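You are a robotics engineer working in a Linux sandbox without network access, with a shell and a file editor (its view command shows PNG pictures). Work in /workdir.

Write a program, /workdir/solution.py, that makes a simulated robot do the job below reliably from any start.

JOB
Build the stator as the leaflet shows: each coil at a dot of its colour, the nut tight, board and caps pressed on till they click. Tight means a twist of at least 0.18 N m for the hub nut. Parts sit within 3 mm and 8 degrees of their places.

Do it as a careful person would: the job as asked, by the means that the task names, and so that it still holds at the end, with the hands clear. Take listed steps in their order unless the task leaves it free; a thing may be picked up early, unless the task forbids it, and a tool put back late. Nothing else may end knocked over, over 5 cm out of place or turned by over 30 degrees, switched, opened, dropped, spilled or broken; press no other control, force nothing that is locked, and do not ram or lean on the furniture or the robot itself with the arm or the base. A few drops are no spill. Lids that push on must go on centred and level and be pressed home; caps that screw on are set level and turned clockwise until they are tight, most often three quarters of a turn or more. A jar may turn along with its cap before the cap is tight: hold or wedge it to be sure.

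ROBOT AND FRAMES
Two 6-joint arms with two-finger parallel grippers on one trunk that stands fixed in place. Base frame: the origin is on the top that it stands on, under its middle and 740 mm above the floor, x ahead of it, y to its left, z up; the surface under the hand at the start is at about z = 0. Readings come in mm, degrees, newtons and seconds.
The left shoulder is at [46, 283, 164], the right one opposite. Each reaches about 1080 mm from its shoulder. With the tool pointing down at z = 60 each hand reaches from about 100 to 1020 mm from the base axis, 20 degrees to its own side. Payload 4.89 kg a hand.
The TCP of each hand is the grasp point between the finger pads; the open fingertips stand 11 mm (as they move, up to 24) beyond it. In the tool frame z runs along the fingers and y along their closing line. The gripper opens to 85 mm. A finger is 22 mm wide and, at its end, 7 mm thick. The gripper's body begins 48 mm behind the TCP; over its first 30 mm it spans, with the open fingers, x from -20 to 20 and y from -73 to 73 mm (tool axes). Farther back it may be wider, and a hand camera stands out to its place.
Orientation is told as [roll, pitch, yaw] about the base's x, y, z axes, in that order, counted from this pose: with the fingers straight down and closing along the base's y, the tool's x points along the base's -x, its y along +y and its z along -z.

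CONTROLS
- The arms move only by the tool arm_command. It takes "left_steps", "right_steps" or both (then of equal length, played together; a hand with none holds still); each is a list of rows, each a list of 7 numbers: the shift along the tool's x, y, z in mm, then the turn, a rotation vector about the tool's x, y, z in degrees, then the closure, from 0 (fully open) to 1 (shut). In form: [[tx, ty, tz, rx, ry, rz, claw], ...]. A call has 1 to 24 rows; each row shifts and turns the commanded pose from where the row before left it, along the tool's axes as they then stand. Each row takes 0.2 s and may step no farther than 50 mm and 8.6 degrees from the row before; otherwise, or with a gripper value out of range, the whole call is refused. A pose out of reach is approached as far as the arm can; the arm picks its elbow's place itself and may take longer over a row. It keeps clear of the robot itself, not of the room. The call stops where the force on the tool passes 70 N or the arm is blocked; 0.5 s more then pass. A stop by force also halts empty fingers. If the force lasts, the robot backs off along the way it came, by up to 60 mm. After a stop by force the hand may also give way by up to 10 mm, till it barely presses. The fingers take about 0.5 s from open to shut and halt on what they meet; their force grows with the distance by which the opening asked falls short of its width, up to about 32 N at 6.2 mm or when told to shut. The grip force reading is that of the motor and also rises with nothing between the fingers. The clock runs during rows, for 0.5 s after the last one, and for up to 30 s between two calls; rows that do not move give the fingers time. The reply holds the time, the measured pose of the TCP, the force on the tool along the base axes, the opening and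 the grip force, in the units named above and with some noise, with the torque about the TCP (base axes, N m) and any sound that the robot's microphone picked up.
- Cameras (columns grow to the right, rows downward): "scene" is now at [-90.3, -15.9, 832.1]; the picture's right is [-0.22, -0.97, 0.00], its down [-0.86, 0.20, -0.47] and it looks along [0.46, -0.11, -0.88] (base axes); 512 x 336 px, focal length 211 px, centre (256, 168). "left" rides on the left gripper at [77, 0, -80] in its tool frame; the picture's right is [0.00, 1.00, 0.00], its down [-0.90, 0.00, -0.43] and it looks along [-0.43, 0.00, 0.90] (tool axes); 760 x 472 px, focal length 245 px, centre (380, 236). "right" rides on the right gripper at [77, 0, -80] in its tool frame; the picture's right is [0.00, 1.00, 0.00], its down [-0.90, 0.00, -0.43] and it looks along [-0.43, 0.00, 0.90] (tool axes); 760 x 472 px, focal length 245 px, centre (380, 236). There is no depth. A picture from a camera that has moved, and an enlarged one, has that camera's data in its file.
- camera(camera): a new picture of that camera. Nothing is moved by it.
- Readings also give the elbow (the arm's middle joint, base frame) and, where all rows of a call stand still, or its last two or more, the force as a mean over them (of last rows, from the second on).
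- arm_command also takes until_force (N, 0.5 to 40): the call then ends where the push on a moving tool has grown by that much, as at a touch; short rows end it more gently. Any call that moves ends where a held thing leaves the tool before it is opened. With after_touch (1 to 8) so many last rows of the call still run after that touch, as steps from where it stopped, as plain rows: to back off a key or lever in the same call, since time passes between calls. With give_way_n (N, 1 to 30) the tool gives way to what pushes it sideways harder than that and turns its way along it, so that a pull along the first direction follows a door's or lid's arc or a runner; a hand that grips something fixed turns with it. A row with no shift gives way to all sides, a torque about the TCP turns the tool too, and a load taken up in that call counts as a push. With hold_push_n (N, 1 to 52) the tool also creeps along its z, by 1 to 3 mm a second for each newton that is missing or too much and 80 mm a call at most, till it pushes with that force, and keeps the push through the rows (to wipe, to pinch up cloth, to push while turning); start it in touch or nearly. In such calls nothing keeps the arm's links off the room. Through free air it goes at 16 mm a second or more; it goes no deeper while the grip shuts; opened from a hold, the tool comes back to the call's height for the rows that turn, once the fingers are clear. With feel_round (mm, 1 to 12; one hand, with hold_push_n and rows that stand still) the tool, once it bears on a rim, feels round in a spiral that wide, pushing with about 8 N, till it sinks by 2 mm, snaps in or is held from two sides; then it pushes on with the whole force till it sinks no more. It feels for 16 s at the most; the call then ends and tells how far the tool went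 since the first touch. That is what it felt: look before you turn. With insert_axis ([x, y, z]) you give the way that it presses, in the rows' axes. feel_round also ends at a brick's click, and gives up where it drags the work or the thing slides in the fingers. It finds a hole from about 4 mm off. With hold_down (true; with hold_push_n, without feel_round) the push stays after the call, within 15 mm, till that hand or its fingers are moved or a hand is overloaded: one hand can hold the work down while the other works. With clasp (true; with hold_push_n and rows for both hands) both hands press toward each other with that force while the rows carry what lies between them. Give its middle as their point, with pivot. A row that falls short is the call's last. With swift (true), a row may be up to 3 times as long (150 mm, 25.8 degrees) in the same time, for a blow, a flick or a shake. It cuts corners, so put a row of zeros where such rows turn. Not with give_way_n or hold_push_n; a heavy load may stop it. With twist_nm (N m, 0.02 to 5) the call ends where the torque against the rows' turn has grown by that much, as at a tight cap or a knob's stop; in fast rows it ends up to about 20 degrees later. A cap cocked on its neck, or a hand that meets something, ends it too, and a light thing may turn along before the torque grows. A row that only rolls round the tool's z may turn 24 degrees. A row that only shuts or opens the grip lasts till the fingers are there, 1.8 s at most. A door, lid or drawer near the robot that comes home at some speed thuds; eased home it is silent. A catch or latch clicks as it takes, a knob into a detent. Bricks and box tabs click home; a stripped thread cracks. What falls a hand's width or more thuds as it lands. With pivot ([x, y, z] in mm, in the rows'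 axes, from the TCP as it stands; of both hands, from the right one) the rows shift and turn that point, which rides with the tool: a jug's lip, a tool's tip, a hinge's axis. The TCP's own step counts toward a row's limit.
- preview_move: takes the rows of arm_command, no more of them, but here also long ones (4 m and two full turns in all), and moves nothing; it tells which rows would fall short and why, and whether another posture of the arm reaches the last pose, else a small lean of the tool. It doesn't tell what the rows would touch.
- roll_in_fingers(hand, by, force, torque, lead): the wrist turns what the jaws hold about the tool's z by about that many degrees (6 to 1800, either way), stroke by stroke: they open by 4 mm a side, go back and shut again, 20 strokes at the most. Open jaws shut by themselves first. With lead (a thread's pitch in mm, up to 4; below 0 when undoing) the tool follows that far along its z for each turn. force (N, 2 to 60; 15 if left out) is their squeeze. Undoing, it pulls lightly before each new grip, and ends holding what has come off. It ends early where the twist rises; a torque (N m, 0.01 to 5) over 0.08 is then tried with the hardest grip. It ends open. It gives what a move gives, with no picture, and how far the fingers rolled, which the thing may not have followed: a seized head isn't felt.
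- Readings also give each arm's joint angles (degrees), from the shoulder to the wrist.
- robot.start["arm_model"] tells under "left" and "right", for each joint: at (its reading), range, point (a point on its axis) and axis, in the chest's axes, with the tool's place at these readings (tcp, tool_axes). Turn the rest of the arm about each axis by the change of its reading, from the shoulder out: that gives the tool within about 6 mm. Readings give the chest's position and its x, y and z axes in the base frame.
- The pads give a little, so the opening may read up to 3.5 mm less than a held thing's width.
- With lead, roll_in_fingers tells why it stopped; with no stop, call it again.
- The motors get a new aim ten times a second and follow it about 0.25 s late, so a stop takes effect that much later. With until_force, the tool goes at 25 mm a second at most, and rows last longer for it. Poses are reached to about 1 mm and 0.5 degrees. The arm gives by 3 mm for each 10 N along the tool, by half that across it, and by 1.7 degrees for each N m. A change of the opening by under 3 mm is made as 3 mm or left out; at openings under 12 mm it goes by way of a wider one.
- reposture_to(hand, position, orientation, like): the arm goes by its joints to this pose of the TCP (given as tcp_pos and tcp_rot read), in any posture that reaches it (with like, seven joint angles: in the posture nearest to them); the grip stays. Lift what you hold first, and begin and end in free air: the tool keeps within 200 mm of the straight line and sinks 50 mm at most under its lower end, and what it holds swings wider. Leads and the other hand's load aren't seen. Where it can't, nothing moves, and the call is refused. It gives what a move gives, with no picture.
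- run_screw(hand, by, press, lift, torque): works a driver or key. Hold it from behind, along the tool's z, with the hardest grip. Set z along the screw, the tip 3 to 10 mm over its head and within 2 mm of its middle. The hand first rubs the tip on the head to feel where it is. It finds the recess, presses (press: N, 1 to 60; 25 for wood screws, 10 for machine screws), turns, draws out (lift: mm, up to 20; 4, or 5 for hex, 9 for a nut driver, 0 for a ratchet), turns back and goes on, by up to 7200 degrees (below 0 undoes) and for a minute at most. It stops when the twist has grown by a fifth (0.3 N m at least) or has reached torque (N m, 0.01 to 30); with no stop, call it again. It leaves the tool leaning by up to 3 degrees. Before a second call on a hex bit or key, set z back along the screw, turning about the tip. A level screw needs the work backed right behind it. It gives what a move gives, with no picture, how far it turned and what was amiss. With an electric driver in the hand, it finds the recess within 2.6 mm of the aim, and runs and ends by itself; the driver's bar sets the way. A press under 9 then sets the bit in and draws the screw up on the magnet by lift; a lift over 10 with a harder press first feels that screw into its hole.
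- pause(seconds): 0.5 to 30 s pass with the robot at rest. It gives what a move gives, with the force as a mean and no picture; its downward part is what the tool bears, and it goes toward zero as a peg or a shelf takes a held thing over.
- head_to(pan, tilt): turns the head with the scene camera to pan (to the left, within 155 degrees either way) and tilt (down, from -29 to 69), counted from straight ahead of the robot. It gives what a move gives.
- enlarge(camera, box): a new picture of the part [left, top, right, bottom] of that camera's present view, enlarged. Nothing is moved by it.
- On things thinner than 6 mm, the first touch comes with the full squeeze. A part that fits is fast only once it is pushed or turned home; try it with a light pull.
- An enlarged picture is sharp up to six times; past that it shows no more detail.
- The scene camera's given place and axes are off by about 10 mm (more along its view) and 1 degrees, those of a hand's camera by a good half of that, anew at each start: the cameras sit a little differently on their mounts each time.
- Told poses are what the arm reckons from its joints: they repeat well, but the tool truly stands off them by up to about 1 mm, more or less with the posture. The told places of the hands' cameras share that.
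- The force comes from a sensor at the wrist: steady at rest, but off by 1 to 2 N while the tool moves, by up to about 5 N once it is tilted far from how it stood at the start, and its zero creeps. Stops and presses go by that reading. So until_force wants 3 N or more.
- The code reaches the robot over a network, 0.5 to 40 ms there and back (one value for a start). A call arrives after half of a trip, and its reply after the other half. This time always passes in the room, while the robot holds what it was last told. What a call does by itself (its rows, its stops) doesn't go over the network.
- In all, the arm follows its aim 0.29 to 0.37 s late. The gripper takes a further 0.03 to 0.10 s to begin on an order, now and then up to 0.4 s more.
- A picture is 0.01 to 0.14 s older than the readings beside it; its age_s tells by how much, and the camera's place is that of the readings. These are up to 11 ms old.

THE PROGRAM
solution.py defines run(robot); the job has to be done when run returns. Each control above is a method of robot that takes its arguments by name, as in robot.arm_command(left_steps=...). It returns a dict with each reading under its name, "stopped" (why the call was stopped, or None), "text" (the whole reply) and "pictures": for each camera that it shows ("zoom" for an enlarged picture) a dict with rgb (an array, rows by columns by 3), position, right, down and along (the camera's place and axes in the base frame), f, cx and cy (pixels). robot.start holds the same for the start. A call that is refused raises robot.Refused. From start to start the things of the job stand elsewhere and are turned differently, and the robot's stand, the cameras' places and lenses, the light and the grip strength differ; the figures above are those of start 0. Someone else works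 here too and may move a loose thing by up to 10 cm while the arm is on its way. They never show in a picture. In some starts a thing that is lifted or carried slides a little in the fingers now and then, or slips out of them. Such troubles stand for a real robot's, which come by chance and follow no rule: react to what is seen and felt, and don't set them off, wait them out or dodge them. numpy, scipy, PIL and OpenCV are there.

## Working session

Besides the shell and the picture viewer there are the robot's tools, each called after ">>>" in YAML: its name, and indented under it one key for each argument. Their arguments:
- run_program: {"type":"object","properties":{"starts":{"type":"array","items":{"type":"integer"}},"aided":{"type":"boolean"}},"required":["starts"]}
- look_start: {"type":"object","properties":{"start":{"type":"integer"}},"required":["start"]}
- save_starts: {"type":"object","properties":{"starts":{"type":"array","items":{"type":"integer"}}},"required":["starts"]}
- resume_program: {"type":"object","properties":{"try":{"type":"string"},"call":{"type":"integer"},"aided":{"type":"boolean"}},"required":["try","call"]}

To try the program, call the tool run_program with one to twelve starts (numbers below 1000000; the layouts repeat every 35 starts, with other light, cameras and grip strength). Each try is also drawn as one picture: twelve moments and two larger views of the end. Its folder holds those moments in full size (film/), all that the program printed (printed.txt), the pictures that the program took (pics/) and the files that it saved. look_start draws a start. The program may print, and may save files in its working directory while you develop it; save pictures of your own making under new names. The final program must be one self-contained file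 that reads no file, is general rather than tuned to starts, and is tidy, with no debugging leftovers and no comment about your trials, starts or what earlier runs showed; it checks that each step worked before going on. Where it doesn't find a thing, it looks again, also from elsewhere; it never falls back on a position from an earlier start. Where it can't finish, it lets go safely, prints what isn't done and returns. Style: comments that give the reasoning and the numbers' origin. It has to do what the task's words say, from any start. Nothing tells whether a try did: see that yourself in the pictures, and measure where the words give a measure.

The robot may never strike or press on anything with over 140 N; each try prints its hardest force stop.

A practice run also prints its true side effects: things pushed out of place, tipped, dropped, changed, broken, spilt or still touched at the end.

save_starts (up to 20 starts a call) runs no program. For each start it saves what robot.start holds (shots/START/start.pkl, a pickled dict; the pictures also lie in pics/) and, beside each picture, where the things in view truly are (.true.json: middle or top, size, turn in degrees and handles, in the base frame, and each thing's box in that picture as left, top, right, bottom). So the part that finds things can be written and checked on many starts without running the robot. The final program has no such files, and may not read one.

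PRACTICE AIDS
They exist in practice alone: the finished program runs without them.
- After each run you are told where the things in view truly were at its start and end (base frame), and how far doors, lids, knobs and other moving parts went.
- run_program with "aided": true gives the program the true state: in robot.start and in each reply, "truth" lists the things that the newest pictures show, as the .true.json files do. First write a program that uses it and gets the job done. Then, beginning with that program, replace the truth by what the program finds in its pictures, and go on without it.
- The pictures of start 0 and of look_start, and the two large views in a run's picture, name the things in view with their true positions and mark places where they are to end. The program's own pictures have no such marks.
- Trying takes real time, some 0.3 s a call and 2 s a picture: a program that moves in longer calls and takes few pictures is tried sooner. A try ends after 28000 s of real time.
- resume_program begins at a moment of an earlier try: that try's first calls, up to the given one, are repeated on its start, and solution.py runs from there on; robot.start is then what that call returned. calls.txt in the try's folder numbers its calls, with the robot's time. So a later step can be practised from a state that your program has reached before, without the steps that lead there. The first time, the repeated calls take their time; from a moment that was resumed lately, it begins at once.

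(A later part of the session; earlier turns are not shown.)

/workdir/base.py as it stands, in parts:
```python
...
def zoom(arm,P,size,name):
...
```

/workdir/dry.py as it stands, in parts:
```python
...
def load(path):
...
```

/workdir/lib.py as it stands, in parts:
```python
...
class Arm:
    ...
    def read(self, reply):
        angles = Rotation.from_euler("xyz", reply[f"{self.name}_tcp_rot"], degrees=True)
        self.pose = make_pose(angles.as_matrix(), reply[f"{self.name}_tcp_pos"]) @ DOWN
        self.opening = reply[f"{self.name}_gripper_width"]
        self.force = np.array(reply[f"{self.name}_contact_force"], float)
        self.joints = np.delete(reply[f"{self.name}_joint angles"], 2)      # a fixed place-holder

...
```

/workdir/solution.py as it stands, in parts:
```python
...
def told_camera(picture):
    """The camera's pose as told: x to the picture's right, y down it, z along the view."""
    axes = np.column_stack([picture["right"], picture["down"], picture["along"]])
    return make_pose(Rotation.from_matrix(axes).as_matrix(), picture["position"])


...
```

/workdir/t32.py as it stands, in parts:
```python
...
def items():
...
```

>>> run_program:
  starts: [2101,2110,2114,2132,2103,2108,2112,2116,2122,2127,2131,2134]
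  aided: false

```text
start 2101: the program ran to its end; ended at 1590 s after 634 calls; force stops 0; side effects: none; picture: runs/041_start2101/film.png
truly, at the start (base frame, mm): yellow coil segment middle [316.0, -373.0, 28.0], turned 11.0 degrees; yellow coil segment middle [215.0, 147.0, 28.0], turned -14.0 degrees; green coil segment middle [227.0, -324.0, 28.0], turned 14.0 degrees; green coil segment middle [305.0, 194.0, 28.0], turned -18.0 degrees; blue coil segment middle [282.0, -238.0, 28.0], turned 17.0 degrees; blue coil segment middle [252.0, 282.0, 28.0], turned -15.0 degrees; yellow coil segment middle [210.0, -256.0, 28.0], turned 13.0 degrees; yellow coil segment middle [324.0, 262.0, 28.0], turned -19.0 degrees; green coil segment middle [244.0, -392.0, 28.0], turned 16.0 degrees; green coil segment middle [286.0, 127.0, 28.0], turned -16.0 degrees; blue coil segment middle [299.0, -306.0, 28.0], turned 12.0 degrees; blue coil segment middle [234.0, 214.0, 28.0], turned -13.0 degrees; terminal plate middle [47.0, -255.0, 7.0], turned 17.0 degrees; hall board middle [-53.0, -377.0, 7.0], turned 53.0 degrees; hub nut middle [41.0, 289.0, 6.0], turned -12.0 degrees; stator hub middle [150.0, -60.0, 63.0], turned 0.0 degrees
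truly, at the end (base frame, mm): yellow coil segment middle [89.0, -59.0, 61.0], turned 179.0 degrees; yellow coil segment middle [204.0, -31.0, 61.0], turned 29.0 degrees; green coil segment middle [118.0, -113.0, 61.0], turned -121.0 degrees; green coil segment middle [151.0, 2.0, 61.0], turned 89.0 degrees; blue coil segment middle [121.0, -6.0, 61.0], turned 119.0 degrees; blue coil segment middle [202.0, -92.0, 61.0], turned -31.0 degrees; yellow coil segment middle [97.0, -90.0, 61.0], turned -151.0 degrees; yellow coil segment middle [211.0, -61.0, 61.0], turned -1.0 degrees; green coil segment middle [149.0, -122.0, 61.0], turned -91.0 degrees; green coil segment middle [182.0, -7.0, 61.0], turned 59.0 degrees; blue coil segment middle [180.0, -113.0, 61.0], turned -61.0 degrees; blue coil segment middle [98.0, -28.0, 61.0], turned 149.0 degrees; terminal plate middle [150.0, -60.0, 80.0], turned -1.0 degrees; brass spacer middle [150.0, -60.0, 93.0], turned -40.0 degrees; hall board middle [119.0, -59.0, 83.0], turned -2.0 degrees; yellow terminal cap middle [170.0, -90.0, 87.0], turned -122.0 degrees
the right arm ended 4 mm short of its aim
the fingers shut to 6 mm on the blue cap
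the green cap has left the fingers
the yellow cap has left the fingers
The stator is built.

start 2110: the program ran to its end; ended at 1544 s after 605 calls; force stops 0; side effects: none; picture: runs/041_start2110/film.png
truly, at the start (base frame, mm): yellow coil segment middle [281.0, -283.0, 28.0], turned 10.0 degrees; yellow coil segment middle [278.0, 189.0, 28.0], turned 33.0 degrees; green coil segment middle [193.0, -232.0, 28.0], turned 13.0 degrees; green coil segment middle [305.0, 287.0, 28.0], turned 29.0 degrees; blue coil segment middle [250.0, -147.0, 28.0], turned 16.0 degrees; blue coil segment middle [205.0, 308.0, 28.0], turned 32.0 degrees; yellow coil segment middle [178.0, -163.0, 28.0], turned 12.0 degrees; yellow coil segment middle [268.0, 347.0, 28.0], turned 28.0 degrees; green coil segment middle [209.0, -300.0, 28.0], turned 15.0 degrees; green coil segment middle [341.0, 227.0, 28.0], turned 31.0 degrees; blue coil segment middle [265.0, -215.0, 28.0], turned 11.0 degrees; blue coil segment middle [242.0, 249.0, 28.0], turned 34.0 degrees; terminal plate middle [16.0, -147.0, 7.0], turned -11.0 degrees; hall board middle [-53.0, -253.0, 7.0], turned -110.0 degrees; blue terminal cap middle [-19.0, 184.0, 7.0], turned 75.0 degrees; hub nut middle [-23.0, 93.0, 6.0], turned 25.0 degrees
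truly, at the end (base frame, mm): yellow coil segment middle [88.0, 40.0, 61.0], turned -179.0 degrees; yellow coil segment middle [211.0, 40.0, 61.0], turned -3.0 degrees; green coil segment middle [180.0, 94.0, 61.0], turned 60.0 degrees; green coil segment middle [119.0, -13.0, 61.0], turned -120.0 degrees; blue coil segment middle [119.0, 93.0, 61.0], turned 120.0 degrees; blue coil segment middle [203.0, 9.0, 61.0], turned -30.0 degrees; yellow coil segment middle [203.0, 71.0, 61.0], turned 30.0 degrees; yellow coil segment middle [97.0, 10.0, 61.0], turned -150.0 degrees; green coil segment middle [150.0, -21.0, 61.0], turned -90.0 degrees; green coil segment middle [149.0, 102.0, 61.0], turned 90.0 degrees; blue coil segment middle [96.0, 71.0, 61.0], turned 150.0 degrees; blue coil segment middle [180.0, -13.0, 61.0], turned -60.0 degrees; terminal plate middle [150.0, 41.0, 80.0], turned 0.0 degrees; brass spacer middle [150.0, 40.0, 93.0], turned -165.0 degrees; hall board middle [119.0, 40.0, 83.0], turned 0.0 degrees; yellow terminal cap middle [171.0, 11.0, 87.0], turned 121.0 degrees
the fingers shut to 6 mm on the blue cap
The stator is built.

start 2114: the program ran to its end; ended at 1444 s after 571 calls; force stops 0; side effects: none; picture: runs/041_start2114/film.png
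truly, at the start (base frame, mm): yellow coil segment middle [270.0, -292.0, 28.0], turned -29.0 degrees; yellow coil segment middle [298.0, 178.0, 28.0], turned 21.0 degrees; green coil segment middle [233.0, -197.0, 28.0], turned -26.0 degrees; green coil segment middle [345.0, 268.0, 28.0], turned 17.0 degrees; blue coil segment middle [330.0, -166.0, 28.0], turned -23.0 degrees; blue coil segment middle [251.0, 310.0, 28.0], turned 20.0 degrees; yellow coil segment middle [263.0, -134.0, 28.0], turned -27.0 degrees; yellow coil segment middle [321.0, 334.0, 28.0], turned 16.0 degrees; green coil segment middle [203.0, -260.0, 28.0], turned -24.0 degrees; green coil segment middle [368.0, 202.0, 28.0], turned 19.0 degrees; blue coil segment middle [300.0, -229.0, 28.0], turned -28.0 degrees; blue coil segment middle [275.0, 244.0, 28.0], turned 22.0 degrees; terminal plate middle [44.0, -154.0, 7.0], turned 11.0 degrees; hall board middle [84.0, -300.0, 7.0], turned 61.0 degrees
truly, at the end (base frame, mm): yellow coil segment middle [97.0, 10.0, 61.0], turned -151.0 degrees; yellow coil segment middle [204.0, 70.0, 61.0], turned 29.0 degrees; green coil segment middle [181.0, 93.0, 61.0], turned 60.0 degrees; green coil segment middle [119.0, -13.0, 61.0], turned -120.0 degrees; blue coil segment middle [120.0, 94.0, 61.0], turned 119.0 degrees; blue coil segment middle [203.0, 8.0, 61.0], turned -30.0 degrees; yellow coil segment middle [89.0, 40.0, 61.0], turned 180.0 degrees; yellow coil segment middle [211.0, 40.0, 61.0], turned 0.0 degrees; green coil segment middle [149.0, -21.0, 61.0], turned -90.0 degrees; green coil segment middle [150.0, 101.0, 61.0], turned 89.0 degrees; blue coil segment middle [180.0, -14.0, 61.0], turned -61.0 degrees; blue coil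 segment middle [97.0, 71.0, 61.0], turned 149.0 degrees; terminal plate middle [150.0, 40.0, 80.0], turned 0.0 degrees; brass spacer middle [150.0, 40.0, 93.0], turned 14.0 degrees; hall board middle [119.0, 40.0, 83.0], turned -1.0 degrees; yellow terminal cap middle [171.0, 11.0, 87.0], turned -20.0 degrees
The stator is built.

start 2132: the program ran to its end; ended at 1624 s after 627 calls; force stops 0; side effects: none; picture: runs/041_start2132/film.png
truly, at the start (base frame, mm): yellow coil segment middle [335.0, -281.0, 28.0], turned -19.0 degrees; yellow coil segment middle [269.0, 219.0, 28.0], turned 14.0 degrees; green coil segment middle [283.0, -193.0, 28.0], turned -16.0 degrees; green coil segment middle [327.0, 302.0, 28.0], turned 10.0 degrees; blue coil segment middle [374.0, -147.0, 28.0], turned -13.0 degrees; blue coil segment middle [240.0, 356.0, 28.0], turned 13.0 degrees; yellow coil segment middle [303.0, -126.0, 28.0], turned -17.0 degrees; yellow coil segment middle [313.0, 371.0, 28.0], turned 9.0 degrees; green coil segment middle [264.0, -260.0, 28.0], turned -14.0 degrees; green coil segment middle [342.0, 234.0, 28.0], turned 12.0 degrees; blue coil segment middle [354.0, -214.0, 28.0], turned -18.0 degrees; blue coil segment middle [255.0, 287.0, 28.0], turned 15.0 degrees; terminal plate middle [28.0, -154.0, 7.0], turned 93.0 degrees; hall board middle [-58.0, -320.0, 7.0], turned 175.0 degrees
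truly, at the end (base frame, mm): yellow coil segment middle [89.0, 42.0, 61.0], turned 179.0 degrees; yellow coil segment middle [204.0, 70.0, 61.0], turned 29.0 degrees; green coil segment middle [182.0, 93.0, 61.0], turned 59.0 degrees; green coil segment middle [118.0, -12.0, 61.0], turned -121.0 degrees; blue coil segment middle [120.0, 94.0, 61.0], turned 118.0 degrees; blue coil segment middle [202.0, 8.0, 61.0], turned -31.0 degrees; yellow coil segment middle [212.0, 38.0, 61.0], turned -2.0 degrees; yellow coil segment middle [96.0, 11.0, 61.0], turned -151.0 degrees; green coil segment middle [148.0, -22.0, 61.0], turned -92.0 degrees; green coil segment middle [152.0, 102.0, 61.0], turned 89.0 degrees; blue coil segment middle [98.0, 72.0, 61.0], turned 148.0 degrees; blue coil segment middle [179.0, -14.0, 61.0], turned -61.0 degrees; terminal plate middle [150.0, 40.0, 80.0], turned -1.0 degrees; brass spacer middle [150.0, 40.0, 93.0], turned 33.0 degrees; hall board middle [119.0, 41.0, 83.0], turned -1.0 degrees; yellow terminal cap middle [170.0, 10.0, 87.0], turned 116.0 degrees
the blue cap has left the fingers
the yellow cap has left the fingers
The stator is built.

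start 2103: the program ran to its end; ended at 1811 s after 663 calls; force stops 0; side effects: none; picture: runs/041_start2103/film.png
truly, at the start (base frame, mm): yellow coil segment middle [227.0, 304.0, 28.0], turned 174.0 degrees; yellow coil segment middle [278.0, -241.0, 28.0], turned -175.0 degrees; green coil segment middle [298.0, 230.0, 28.0], turned 177.0 degrees; green coil segment middle [209.0, -315.0, 28.0], turned -179.0 degrees; blue coil segment middle [220.0, 164.0, 28.0], turned -180.0 degrees; blue coil segment middle [286.0, -381.0, 28.0], turned -176.0 degrees; yellow coil segment middle [294.0, 160.0, 28.0], turned 176.0 degrees; yellow coil segment middle [213.0, -385.0, 28.0], turned -180.0 degrees; green coil segment middle [301.0, 300.0, 28.0], turned 179.0 degrees; green coil segment middle [205.0, -245.0, 28.0], turned -177.0 degrees; blue coil segment middle [224.0, 234.0, 28.0], turned 175.0 degrees; blue coil segment middle [282.0, -311.0, 28.0], turned -174.0 degrees; terminal plate middle [446.0, 163.0, 7.0], turned 176.0 degrees; brass spacer middle [490.0, -305.0, 6.0], turned 109.0 degrees; hall board middle [459.0, 371.0, 7.0], turned 117.0 degrees; yellow terminal cap middle [366.0, -165.0, 7.0], turned 27.0 degrees
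truly, at the end (base frame, mm): yellow coil segment middle [411.0, -41.0, 61.0], turned -1.0 degrees; yellow coil segment middle [289.0, -39.0, 61.0], turned 179.0 degrees; green coil segment middle [382.0, 12.0, 61.0], turned 59.0 degrees; green coil segment middle [349.0, -101.0, 61.0], turned -91.0 degrees; blue coil segment middle [379.0, -94.0, 61.0], turned -61.0 degrees; blue coil segment middle [320.0, 14.0, 61.0], turned 120.0 degrees; yellow coil segment middle [297.0, -70.0, 61.0], turned -151.0 degrees; yellow coil segment middle [404.0, -11.0, 61.0], turned 29.0 degrees; green coil segment middle [352.0, 21.0, 61.0], turned 89.0 degrees; green coil segment middle [319.0, -93.0, 61.0], turned -120.0 degrees; blue coil segment middle [298.0, -8.0, 61.0], turned 149.0 degrees; blue coil segment middle [403.0, -72.0, 61.0], turned -31.0 degrees; terminal plate middle [351.0, -40.0, 80.0], turned 179.0 degrees; brass spacer middle [350.0, -40.0, 93.0], turned 108.0 degrees; hall board middle [381.0, -41.0, 83.0], turned 179.0 degrees; yellow terminal cap middle [331.0, -10.0, 87.0], turned 101.0 degrees
the yellow coil has left the fingers
the green coil has left the fingers
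the green coil has left the fingers
the fingers shut to 6 mm on the blue cap
The stator is built.

start 2108: the program ran to its end; ended at 1551 s after 606 calls; force stops 0; side effects: none; picture: runs/041_start2108/film.png
truly, at the start (base frame, mm): yellow coil segment middle [151.0, 192.0, 28.0], turned -173.0 degrees; yellow coil segment middle [251.0, -290.0, 28.0], turned -149.0 degrees; green coil segment middle [235.0, 136.0, 28.0], turned -170.0 degrees; green coil segment middle [220.0, -387.0, 28.0], turned -153.0 degrees; blue coil segment middle [175.0, 54.0, 28.0], turned -167.0 degrees; blue coil segment middle [318.0, -413.0, 28.0], turned -150.0 degrees; yellow coil segment middle [247.0, 67.0, 28.0], turned -171.0 degrees; yellow coil segment middle [254.0, -449.0, 28.0], turned -154.0 degrees; green coil segment middle [224.0, 205.0, 28.0], turned -168.0 degrees; green coil segment middle [186.0, -326.0, 28.0], turned -151.0 degrees; blue coil segment middle [163.0, 123.0, 28.0], turned -172.0 degrees; blue coil segment middle [285.0, -351.0, 28.0], turned -148.0 degrees; terminal plate middle [416.0, 99.0, 7.0], turned -20.0 degrees; brass spacer middle [237.0, -178.0, 6.0], turned -156.0 degrees; hall board middle [401.0, 219.0, 7.0], turned -46.0 degrees; yellow terminal cap middle [477.0, -282.0, 7.0], turned -95.0 degrees
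truly, at the end (base frame, mm): yellow coil segment middle [296.0, -120.0, 61.0], turned -151.0 degrees; yellow coil segment middle [411.0, -92.0, 61.0], turned -1.0 degrees; green coil segment middle [318.0, -142.0, 61.0], turned -121.0 degrees; green coil segment middle [351.0, -29.0, 61.0], turned 88.0 degrees; blue coil segment middle [380.0, -144.0, 61.0], turned -61.0 degrees; blue coil segment middle [298.0, -58.0, 61.0], turned 149.0 degrees; yellow coil segment middle [288.0, -89.0, 61.0], turned 178.0 degrees; yellow coil segment middle [404.0, -61.0, 61.0], turned 29.0 degrees; green coil segment middle [349.0, -151.0, 61.0], turned -91.0 degrees; green coil segment middle [382.0, -38.0, 61.0], turned 59.0 degrees; blue coil segment middle [320.0, -37.0, 61.0], turned 119.0 degrees; blue coil segment middle [403.0, -123.0, 61.0], turned -31.0 degrees; terminal plate middle [350.0, -90.0, 80.0], turned 178.0 degrees; brass spacer middle [350.0, -90.0, 93.0], turned -142.0 degrees; hall board middle [381.0, -91.0, 83.0], turned 178.0 degrees; yellow terminal cap middle [330.0, -60.0, 87.0], turned 101.0 degrees
The stator is built.

start 2112: the program ran to its end; ended at 1480 s after 592 calls; force stops 0; side effects: none; picture: runs/041_start2112/film.png
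truly, at the start (base frame, mm): yellow coil segment middle [225.0, 312.0, 28.0], turned 167.0 degrees; yellow coil segment middle [320.0, -245.0, 28.0], turned 173.0 degrees; green coil segment middle [286.0, 230.0, 28.0], turned 170.0 degrees; green coil segment middle [236.0, -303.0, 28.0], turned 169.0 degrees; blue coil segment middle [201.0, 174.0, 28.0], turned 173.0 degrees; blue coil segment middle [299.0, -384.0, 28.0], turned 172.0 degrees; yellow coil segment middle [274.0, 161.0, 28.0], turned 169.0 degrees; yellow coil segment middle [225.0, -373.0, 28.0], turned 168.0 degrees; green coil segment middle [298.0, 299.0, 28.0], turned 172.0 degrees; green coil segment middle [247.0, -234.0, 28.0], turned 171.0 degrees; blue coil segment middle [213.0, 243.0, 28.0], turned 168.0 degrees; blue coil segment middle [309.0, -315.0, 28.0], turned 174.0 degrees; terminal plate middle [449.0, 150.0, 7.0], turned -175.0 degrees; brass spacer middle [472.0, -334.0, 6.0], turned -108.0 degrees; hall board middle [514.0, 320.0, 7.0], turned -88.0 degrees; yellow terminal cap middle [430.0, -284.0, 7.0], turned -136.0 degrees
truly, at the end (base frame, mm): yellow coil segment middle [411.0, -41.0, 61.0], turned -1.0 degrees; yellow coil segment middle [289.0, -39.0, 61.0], turned 179.0 degrees; green coil segment middle [382.0, 12.0, 61.0], turned 58.0 degrees; green coil segment middle [349.0, -102.0, 61.0], turned -91.0 degrees; blue coil segment middle [379.0, -94.0, 61.0], turned -61.0 degrees; blue coil segment middle [320.0, 14.0, 61.0], turned 119.0 degrees; yellow coil segment middle [296.0, -69.0, 61.0], turned -151.0 degrees; yellow coil segment middle [404.0, -11.0, 61.0], turned 28.0 degrees; green coil segment middle [351.0, 21.0, 61.0], turned 88.0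 degrees; green coil segment middle [318.0, -92.0, 61.0], turned -122.0 degrees; blue coil segment middle [297.0, -8.0, 61.0], turned 149.0 degrees; blue coil segment middle [403.0, -72.0, 61.0], turned -31.0 degrees; terminal plate middle [350.0, -40.0, 80.0], turned 179.0 degrees; brass spacer middle [350.0, -40.0, 93.0], turned -57.0 degrees; hall board middle [381.0, -41.0, 83.0], turned 179.0 degrees; yellow terminal cap middle [330.0, -10.0, 87.0], turned 120.0 degrees
the fingers shut to 16 mm on the spacer
the fingers shut to 6 mm on the green cap
The stator is built.

start 2116: the program ran to its end; ended at 1764 s after 665 calls; force stops 0; side effects: none; picture: runs/041_start2116/film.png
truly, at the start (base frame, mm): yellow coil segment middle [228.0, 214.0, 28.0], turned 159.0 degrees; yellow coil segment middle [302.0, -323.0, 28.0], turned -175.0 degrees; green coil segment middle [276.0, 124.0, 28.0], turned 162.0 degrees; green coil segment middle [232.0, -397.0, 28.0], turned -179.0 degrees; blue coil segment middle [184.0, 81.0, 28.0], turned 165.0 degrees; blue coil segment middle [310.0, -463.0, 28.0], turned -176.0 degrees; yellow coil segment middle [255.0, 58.0, 28.0], turned 161.0 degrees; yellow coil segment middle [236.0, -467.0, 28.0], turned -180.0 degrees; green coil segment middle [298.0, 191.0, 28.0], turned 164.0 degrees; green coil segment middle [228.0, -327.0, 28.0], turned -177.0 degrees; blue coil segment middle [206.0, 147.0, 28.0], turned 160.0 degrees; blue coil segment middle [306.0, -393.0, 28.0], turned -174.0 degrees; terminal plate middle [449.0, 95.0, 7.0], turned 5.0 degrees; brass spacer middle [357.0, -546.0, 6.0], turned -96.0 degrees; hall board middle [410.0, 242.0, 7.0], turned -101.0 degrees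; yellow terminal cap middle [453.0, -375.0, 11.0], turned -76.0 degrees
truly, at the end (base frame, mm): yellow coil segment middle [411.0, -141.0, 61.0], turned -1.0 degrees; yellow coil segment middle [296.0, -170.0, 61.0], turned -151.0 degrees; green coil segment middle [319.0, -193.0, 61.0], turned -121.0 degrees; green coil segment middle [382.0, -88.0, 61.0], turned 58.0 degrees; blue coil segment middle [379.0, -194.0, 61.0], turned -62.0 degrees; blue coil segment middle [320.0, -86.0, 61.0], turned 119.0 degrees; yellow coil segment middle [289.0, -139.0, 61.0], turned 179.0 degrees; yellow coil segment middle [404.0, -111.0, 61.0], turned 29.0 degrees; green coil segment middle [348.0, -201.0, 61.0], turned -91.0 degrees; green coil segment middle [352.0, -79.0, 61.0], turned 89.0 degrees; blue coil segment middle [298.0, -108.0, 61.0], turned 149.0 degrees; blue coil segment middle [402.0, -172.0, 61.0], turned -32.0 degrees; terminal plate middle [350.0, -140.0, 80.0], turned 178.0 degrees; hall board middle [381.0, -141.0, 83.0], turned 178.0 degrees; yellow terminal cap middle [331.0, -110.0, 87.0], turned 116.0 degrees; green terminal cap middle [314.0, -139.0, 87.0], turned 155.0 degrees
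the yellow coil has left the fingers
the green coil has left the fingers
the blue coil has left the fingers
the fingers shut to 22 mm on the terminal plate
the nut has left the fingers
The stator is built.

start 2122: the program ran to its end; ended at 1379 s after 566 calls; force stops 0; side effects: none; picture: runs/041_start2122/film.png
truly, at the start (base frame, mm): yellow coil segment middle [231.0, 307.0, 28.0], turned -171.0 degrees; yellow coil segment middle [307.0, -241.0, 28.0], turned -161.0 degrees; green coil segment middle [317.0, 254.0, 28.0], turned -168.0 degrees; green coil segment middle [257.0, -330.0, 28.0], turned -165.0 degrees; blue coil segment middle [259.0, 170.0, 28.0], turned -165.0 degrees; blue coil segment middle [349.0, -375.0, 28.0], turned -162.0 degrees; yellow coil segment middle [332.0, 185.0, 28.0], turned -169.0 degrees; yellow coil segment middle [278.0, -397.0, 28.0], turned -166.0 degrees; green coil segment middle [303.0, 322.0, 28.0], turned -166.0 degrees; green coil segment middle [237.0, -263.0, 28.0], turned -163.0 degrees; blue coil segment middle [245.0, 239.0, 28.0], turned -170.0 degrees; blue coil segment middle [328.0, -308.0, 28.0], turned -160.0 degrees; terminal plate middle [462.0, 170.0, 7.0], turned 0.0 degrees; hall board middle [475.0, 296.0, 7.0], turned -52.0 degrees; yellow terminal cap middle [506.0, -189.0, 7.0], turned -83.0 degrees; green terminal cap middle [342.0, -160.0, 7.0], turned -160.0 degrees
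truly, at the end (base frame, mm): yellow coil segment middle [411.0, -41.0, 61.0], turned -1.0 degrees; yellow coil segment middle [289.0, -39.0, 61.0], turned 179.0 degrees; green coil segment middle [319.0, -94.0, 61.0], turned -120.0 degrees; green coil segment middle [351.0, 21.0, 61.0], turned 89.0 degrees; blue coil segment middle [381.0, -95.0, 61.0], turned -61.0 degrees; blue coil segment middle [297.0, -10.0, 61.0], turned 150.0 degrees; yellow coil segment middle [297.0, -70.0, 61.0], turned -151.0 degrees; yellow coil segment middle [404.0, -10.0, 61.0], turned 29.0 degrees; green coil segment middle [350.0, -102.0, 61.0], turned -91.0 degrees; green coil segment middle [381.0, 13.0, 61.0], turned 60.0 degrees; blue coil segment middle [320.0, 14.0, 61.0], turned 119.0 degrees; blue coil segment middle [403.0, -72.0, 61.0], turned -31.0 degrees; terminal plate middle [351.0, -40.0, 80.0], turned 180.0 degrees; brass spacer middle [350.0, -40.0, 93.0], turned -67.0 degrees; hall board middle [382.0, -40.0, 83.0], turned 179.0 degrees; yellow terminal cap middle [330.0, -10.0, 87.0], turned 119.0 degrees
The stator is built.

start 2127: the program ran to its end; ended at 1512 s after 583 calls; force stops 0; side effects: none; picture: runs/041_start2127/film.png
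truly, at the start (base frame, mm): yellow coil segment middle [166.0, 212.0, 28.0], turned -171.0 degrees; yellow coil segment middle [298.0, -270.0, 28.0], turned -174.0 degrees; green coil segment middle [253.0, 159.0, 28.0], turned -168.0 degrees; green coil segment middle [229.0, -345.0, 28.0], turned -178.0 degrees; blue coil segment middle [195.0, 75.0, 28.0], turned -165.0 degrees; blue coil segment middle [308.0, -410.0, 28.0], turned -175.0 degrees; yellow coil segment middle [267.0, 90.0, 28.0], turned -169.0 degrees; yellow coil segment middle [234.0, -415.0, 28.0], turned -179.0 degrees; green coil segment middle [238.0, 228.0, 28.0], turned -166.0 degrees; green coil segment middle [224.0, -275.0, 28.0], turned -176.0 degrees; blue coil segment middle [180.0, 144.0, 28.0], turned -170.0 degrees; blue coil segment middle [303.0, -340.0, 28.0], turned -173.0 degrees; terminal plate middle [397.0, 111.0, 7.0], turned -163.0 degrees; brass spacer middle [521.0, -88.0, 6.0], turned -121.0 degrees; hall board middle [503.0, 158.0, 7.0], turned -124.0 degrees; yellow terminal cap middle [559.0, -373.0, 7.0], turned -92.0 degrees
truly, at the end (base frame, mm): yellow coil segment middle [411.0, -91.0, 61.0], turned -2.0 degrees; yellow coil segment middle [289.0, -88.0, 61.0], turned 178.0 degrees; green coil segment middle [382.0, -37.0, 61.0], turned 58.0 degrees; green coil segment middle [348.0, -151.0, 61.0], turned -92.0 degrees; blue coil segment middle [380.0, -144.0, 61.0], turned -61.0 degrees; blue coil segment middle [297.0, -57.0, 61.0], turned 149.0 degrees; yellow coil segment middle [296.0, -119.0, 61.0], turned -152.0 degrees; yellow coil segment middle [404.0, -61.0, 61.0], turned 28.0 degrees; green coil segment middle [352.0, -29.0, 61.0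], turned 88.0 degrees; green coil segment middle [318.0, -142.0, 61.0], turned -121.0 degrees; blue coil segment middle [320.0, -36.0, 61.0], turned 119.0 degrees; blue coil segment middle [402.0, -122.0, 61.0], turned -31.0 degrees; terminal plate middle [350.0, -90.0, 80.0], turned 179.0 degrees; brass spacer middle [350.0, -90.0, 93.0], turned -136.0 degrees; hall board middle [381.0, -90.0, 83.0], turned 179.0 degrees; yellow terminal cap middle [330.0, -60.0, 87.0], turned 122.0 degrees
the fingers were stopped on the way to the yellow coil
The stator is built.

start 2131: the program ran to its end; ended at 1327 s after 523 calls; force stops 0; side effects: none; picture: runs/041_start2131/film.png
truly, at the start (base frame, mm): yellow coil segment middle [224.0, 258.0, 28.0], turned 175.0 degrees; yellow coil segment middle [332.0, -294.0, 28.0], turned -174.0 degrees; green coil segment middle [295.0, 185.0, 28.0], turned 178.0 degrees; green coil segment middle [264.0, -369.0, 28.0], turned -178.0 degrees; blue coil segment middle [218.0, 118.0, 28.0], turned -179.0 degrees; blue coil segment middle [343.0, -434.0, 28.0], turned -175.0 degrees; yellow coil segment middle [292.0, 115.0, 28.0], turned 177.0 degrees; green coil segment middle [298.0, 255.0, 28.0], turned 180.0 degrees; green coil segment middle [259.0, -299.0, 28.0], turned -176.0 degrees; blue coil segment middle [221.0, 188.0, 28.0], turned 176.0 degrees; blue coil segment middle [338.0, -364.0, 28.0], turned -173.0 degrees; terminal plate middle [469.0, 234.0, 7.0], turned 166.0 degrees; brass spacer middle [498.0, -172.0, 6.0], turned -22.0 degrees; hall board middle [440.0, 54.0, 7.0], turned 27.0 degrees; yellow terminal cap middle [465.0, -359.0, 7.0], turned -70.0 degrees; green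 terminal cap middle [455.0, -223.0, 11.0], turned -68.0 degrees
truly, at the end (base frame, mm): yellow coil segment middle [411.0, -92.0, 61.0], turned -1.0 degrees; yellow coil segment middle [289.0, -89.0, 61.0], turned 179.0 degrees; green coil segment middle [382.0, -38.0, 61.0], turned 59.0 degrees; green coil segment middle [349.0, -151.0, 61.0], turned -91.0 degrees; blue coil segment middle [379.0, -144.0, 61.0], turned -63.0 degrees; blue coil segment middle [298.0, -58.0, 61.0], turned 149.0 degrees; yellow coil segment middle [296.0, -119.0, 61.0], turned -151.0 degrees; yellow coil segment middle [404.0, -61.0, 61.0], turned 29.0 degrees; green coil segment middle [351.0, -29.0, 61.0], turned 89.0 degrees; green coil segment middle [318.0, -143.0, 61.0], turned -121.0 degrees; blue coil segment middle [320.0, -36.0, 61.0], turned 119.0 degrees; blue coil segment middle [403.0, -121.0, 61.0], turned -31.0 degrees; terminal plate middle [350.0, -90.0, 80.0], turned 179.0 degrees; brass spacer middle [350.0, -90.0, 93.0], turned -8.0 degrees; hall board middle [381.0, -91.0, 83.0], turned 178.0 degrees; yellow terminal cap middle [330.0, -60.0, 87.0], turned 165.0 degrees
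The stator is built.

start 2134: the program ran to its end; ended at 1565 s after 592 calls; force stops 0; side effects: none; picture: runs/041_start2134/film.png
truly, at the start (base frame, mm): yellow coil segment middle [247.0, 209.0, 28.0], turned 175.0 degrees; yellow coil segment middle [350.0, -354.0, 28.0], turned 161.0 degrees; green coil segment middle [319.0, 137.0, 28.0], turned 178.0 degrees; green coil segment middle [255.0, -392.0, 28.0], turned 157.0 degrees; blue coil segment middle [242.0, 70.0, 28.0], turned -179.0 degrees; yellow coil segment middle [316.0, 67.0, 28.0], turned 177.0 degrees; green coil segment middle [321.0, 207.0, 28.0], turned 180.0 degrees; green coil segment middle [281.0, -327.0, 28.0], turned 159.0 degrees; blue coil segment middle [245.0, 139.0, 28.0], turned 176.0 degrees; blue coil segment middle [324.0, -419.0, 28.0], turned 162.0 degrees; terminal plate middle [470.0, 29.0, 7.0], turned -170.0 degrees; brass spacer middle [471.0, -358.0, 6.0], turned 112.0 degrees; hall board middle [415.0, 128.0, 7.0], turned 56.0 degrees; yellow terminal cap middle [470.0, -543.0, 7.0], turned -26.0 degrees; green terminal cap middle [447.0, -280.0, 11.0], turned -105.0 degrees; blue terminal cap middle [482.0, -418.0, 7.0], turned -141.0 degrees
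truly, at the end (base frame, mm): yellow coil segment middle [411.0, -141.0, 61.0], turned -1.0 degrees; yellow coil segment middle [289.0, -138.0, 61.0], turned 178.0 degrees; green coil segment middle [318.0, -192.0, 61.0], turned -122.0 degrees; green coil segment middle [352.0, -79.0, 61.0], turned 88.0 degrees; blue coil segment middle [379.0, -194.0, 61.0], turned -61.0 degrees; blue coil segment middle [298.0, -108.0, 61.0], turned 148.0 degrees; yellow coil segment middle [296.0, -170.0, 61.0], turned -151.0 degrees; yellow coil segment middle [404.0, -111.0, 61.0], turned 28.0 degrees; green coil segment middle [349.0, -201.0, 61.0], turned -91.0 degrees; green coil segment middle [383.0, -87.0, 61.0], turned 58.0 degrees; blue coil segment middle [321.0, -86.0, 61.0], turned 119.0 degrees; blue coil segment middle [403.0, -172.0, 61.0], turned -31.0 degrees; terminal plate middle [350.0, -140.0, 80.0], turned 179.0 degrees; brass spacer middle [350.0, -140.0, 93.0], turned 141.0 degrees; hall board middle [381.0, -141.0, 83.0], turned 179.0 degrees; yellow terminal cap middle [330.0, -110.0, 87.0], turned 52.0 degrees
The stator is built.
```

```bash
cd /workdir; cmp solution.py runs/041_start2134/solution.py && echo "same file"; cat runs/041*/printed.txt | sed -E 's/[0-9]+ mm/N mm/; s/(yellow|green|blue) //' | sort | uniq -c; python - <<'E'
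import cv2,glob,json,numpy as np
hubs={'2101':(150,-60),'2110':(150,40),'2114':(150,40),'2132':(150,40),'2103':(350,-40),'2108':(350,-90),'2112':(350,-40),'2116':(350,-140),'2122':(350,-40),'2127':(350,-90),'2131':(350,-90),'2134':(350,-140)}
def aim(p,z):
    j=json.load(open(p[:-3]+'json'));im=cv2.imread(p);h,w=im.shape[:2]
    d=np.array(j['along'])+np.array(j['right'])*(w/2-j['cx'])/j['f']+np.array(j['down'])*(h/2-j['cy'])/j['f']
    e=np.array(j['position']);t=(z-e[2])/d[2];return (e+t*d)[:2],h/j['f']*t
def tile(p,s):
    im=cv2.resize(cv2.imread(p),(240,150),interpolation=cv2.INTER_AREA);cv2.putText(im,s,(4,16),0,.5,(255,255,255),2);return im
rows=[]
for s,h in hubs.items():
    ps=sorted(glob.glob(f'runs/041_start{s}/pics/*zoom.png'),key=lambda p:int(p.split('/')[-1].split('_')[0]))
    base=[p for p in ps[-70:] for a in [aim(p,88)] if np.linalg.norm(a[0]-h)<30 and 85<a[1]<125]
    rows.append(np.hstack([tile(p,s) for p in (ps[ps.index(base[-5])+1],ps[ps.index(base[-3])+1],base[-1])]))
cv2.imwrite('v/end041.png',np.vstack([np.hstack(rows[i:i+2]) for i in range(0,12,2)]))
E
```

```text
same file
     12 The stator is built.
      4 the cap has left the fingers
      6 the coil has left the fingers
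      4 the fingers shut to N mm on the cap
      1 the fingers shut to N mm on the spacer
      1 the fingers shut to N mm on the terminal plate
      1 the fingers were stopped on the way to the coil
      1 the nut has left the fingers
      1 the right arm ended N mm short of its aim
```

View /workdir/v/end041.png

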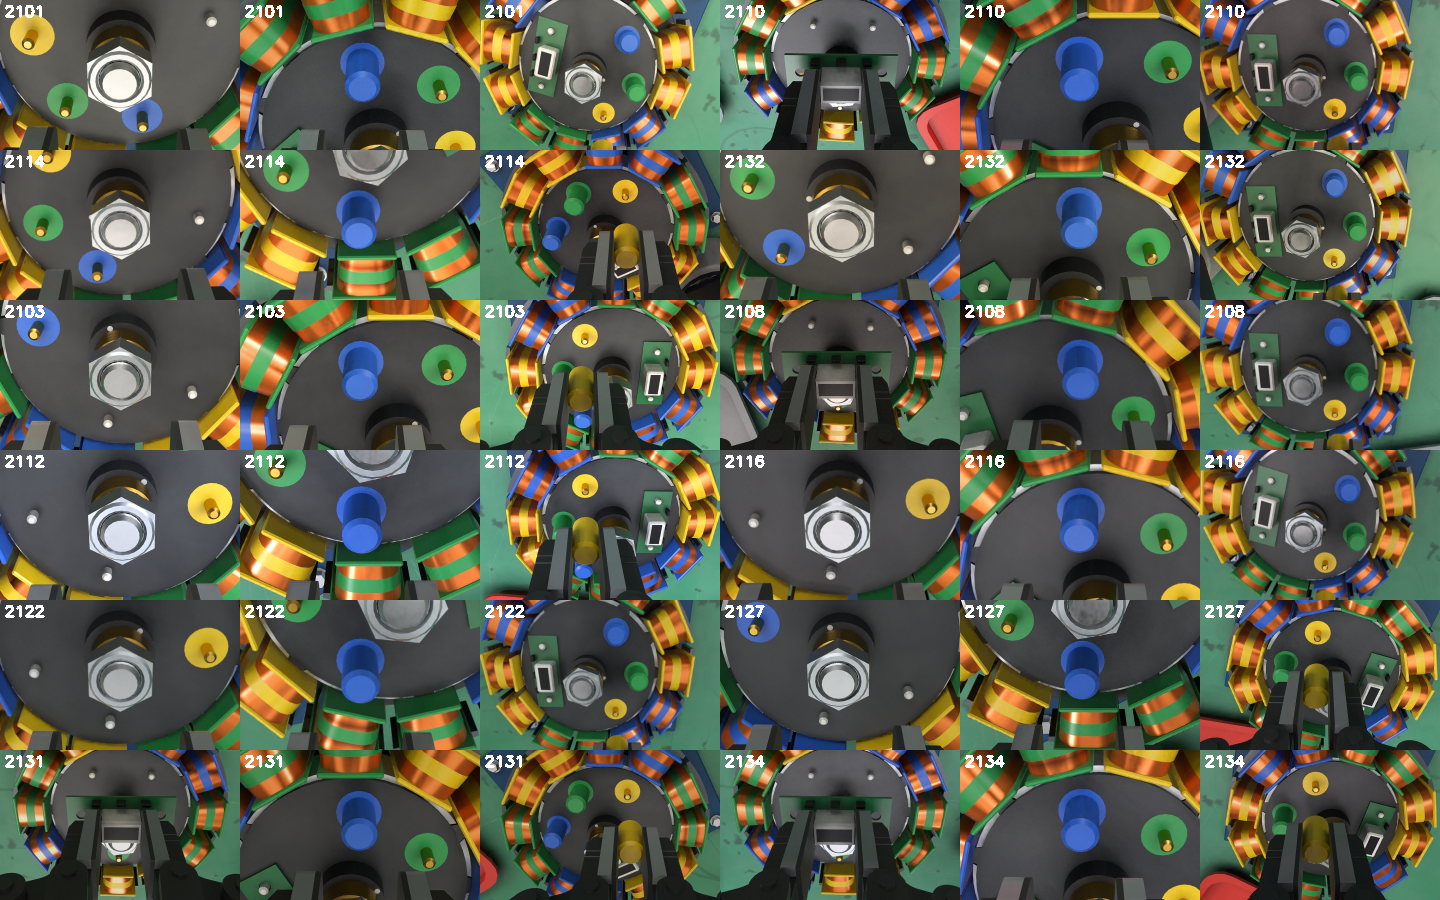

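```bash
cd /workdir; python - <<'E'
import cv2,glob,json,numpy as np
def aim(p,z):
    j=json.load(open(p[:-3]+'json'));h,w=cv2.imread(p).shape[:2]
    d=np.array(j['along'])+np.array(j['right'])*(w/2-j['cx'])/j['f']+np.array(j['down'])*(h/2-j['cy'])/j['f']
    e=np.array(j['position']);t=(z-e[2])/d[2];return (e+t*d)[:2],h/j['f']*t
ims=[]
for s,h in {'2131':(350,-90),'2134':(350,-140)}.items():
    ps=sorted(glob.glob(f'runs/041_start{s}/pics/*zoom.png'),key=lambda p:int(p.split('/')[-1].split('_')[0]))
    p=[p for p in ps[-60:] for a in [aim(p,104)] if np.linalg.norm(a[0]-h)<14 and a[1]<65][-1]
    ims.append(cv2.resize(cv2.imread(p),(330,205),interpolation=cv2.INTER_AREA))
cv2.imwrite('v/nut041.png',np.hstack(ims))
E
```

```text
(no output)
```

View /workdir/v/nut041.png

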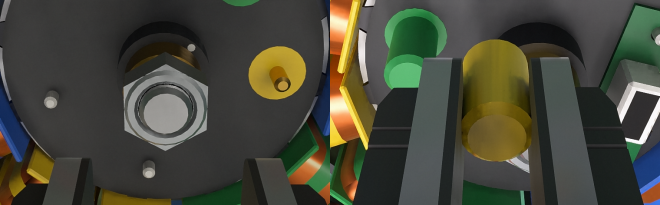

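```bash
cd /workdir; python - <<'E'
import cv2,glob
R='runs/041_start2134/';L=open(R+'calls.txt').read().splitlines()
k=max(i for i,l in enumerate(L) if 'roll_in' in l);n=sum('enlarge' in l for l in L[:k])
ps=sorted(glob.glob(R+'pics/*zoom.png'),key=lambda p:int(p.split('/')[-1].split('_')[0]))
cv2.imwrite('v/nut041b.png',cv2.resize(cv2.imread(ps[n]),(330,205),interpolation=cv2.INTER_AREA))
E
```

```text
(no output)
```

View /workdir/v/nut041b.png

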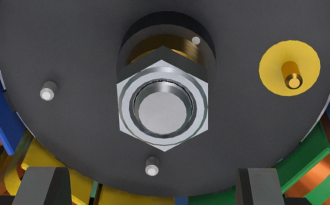

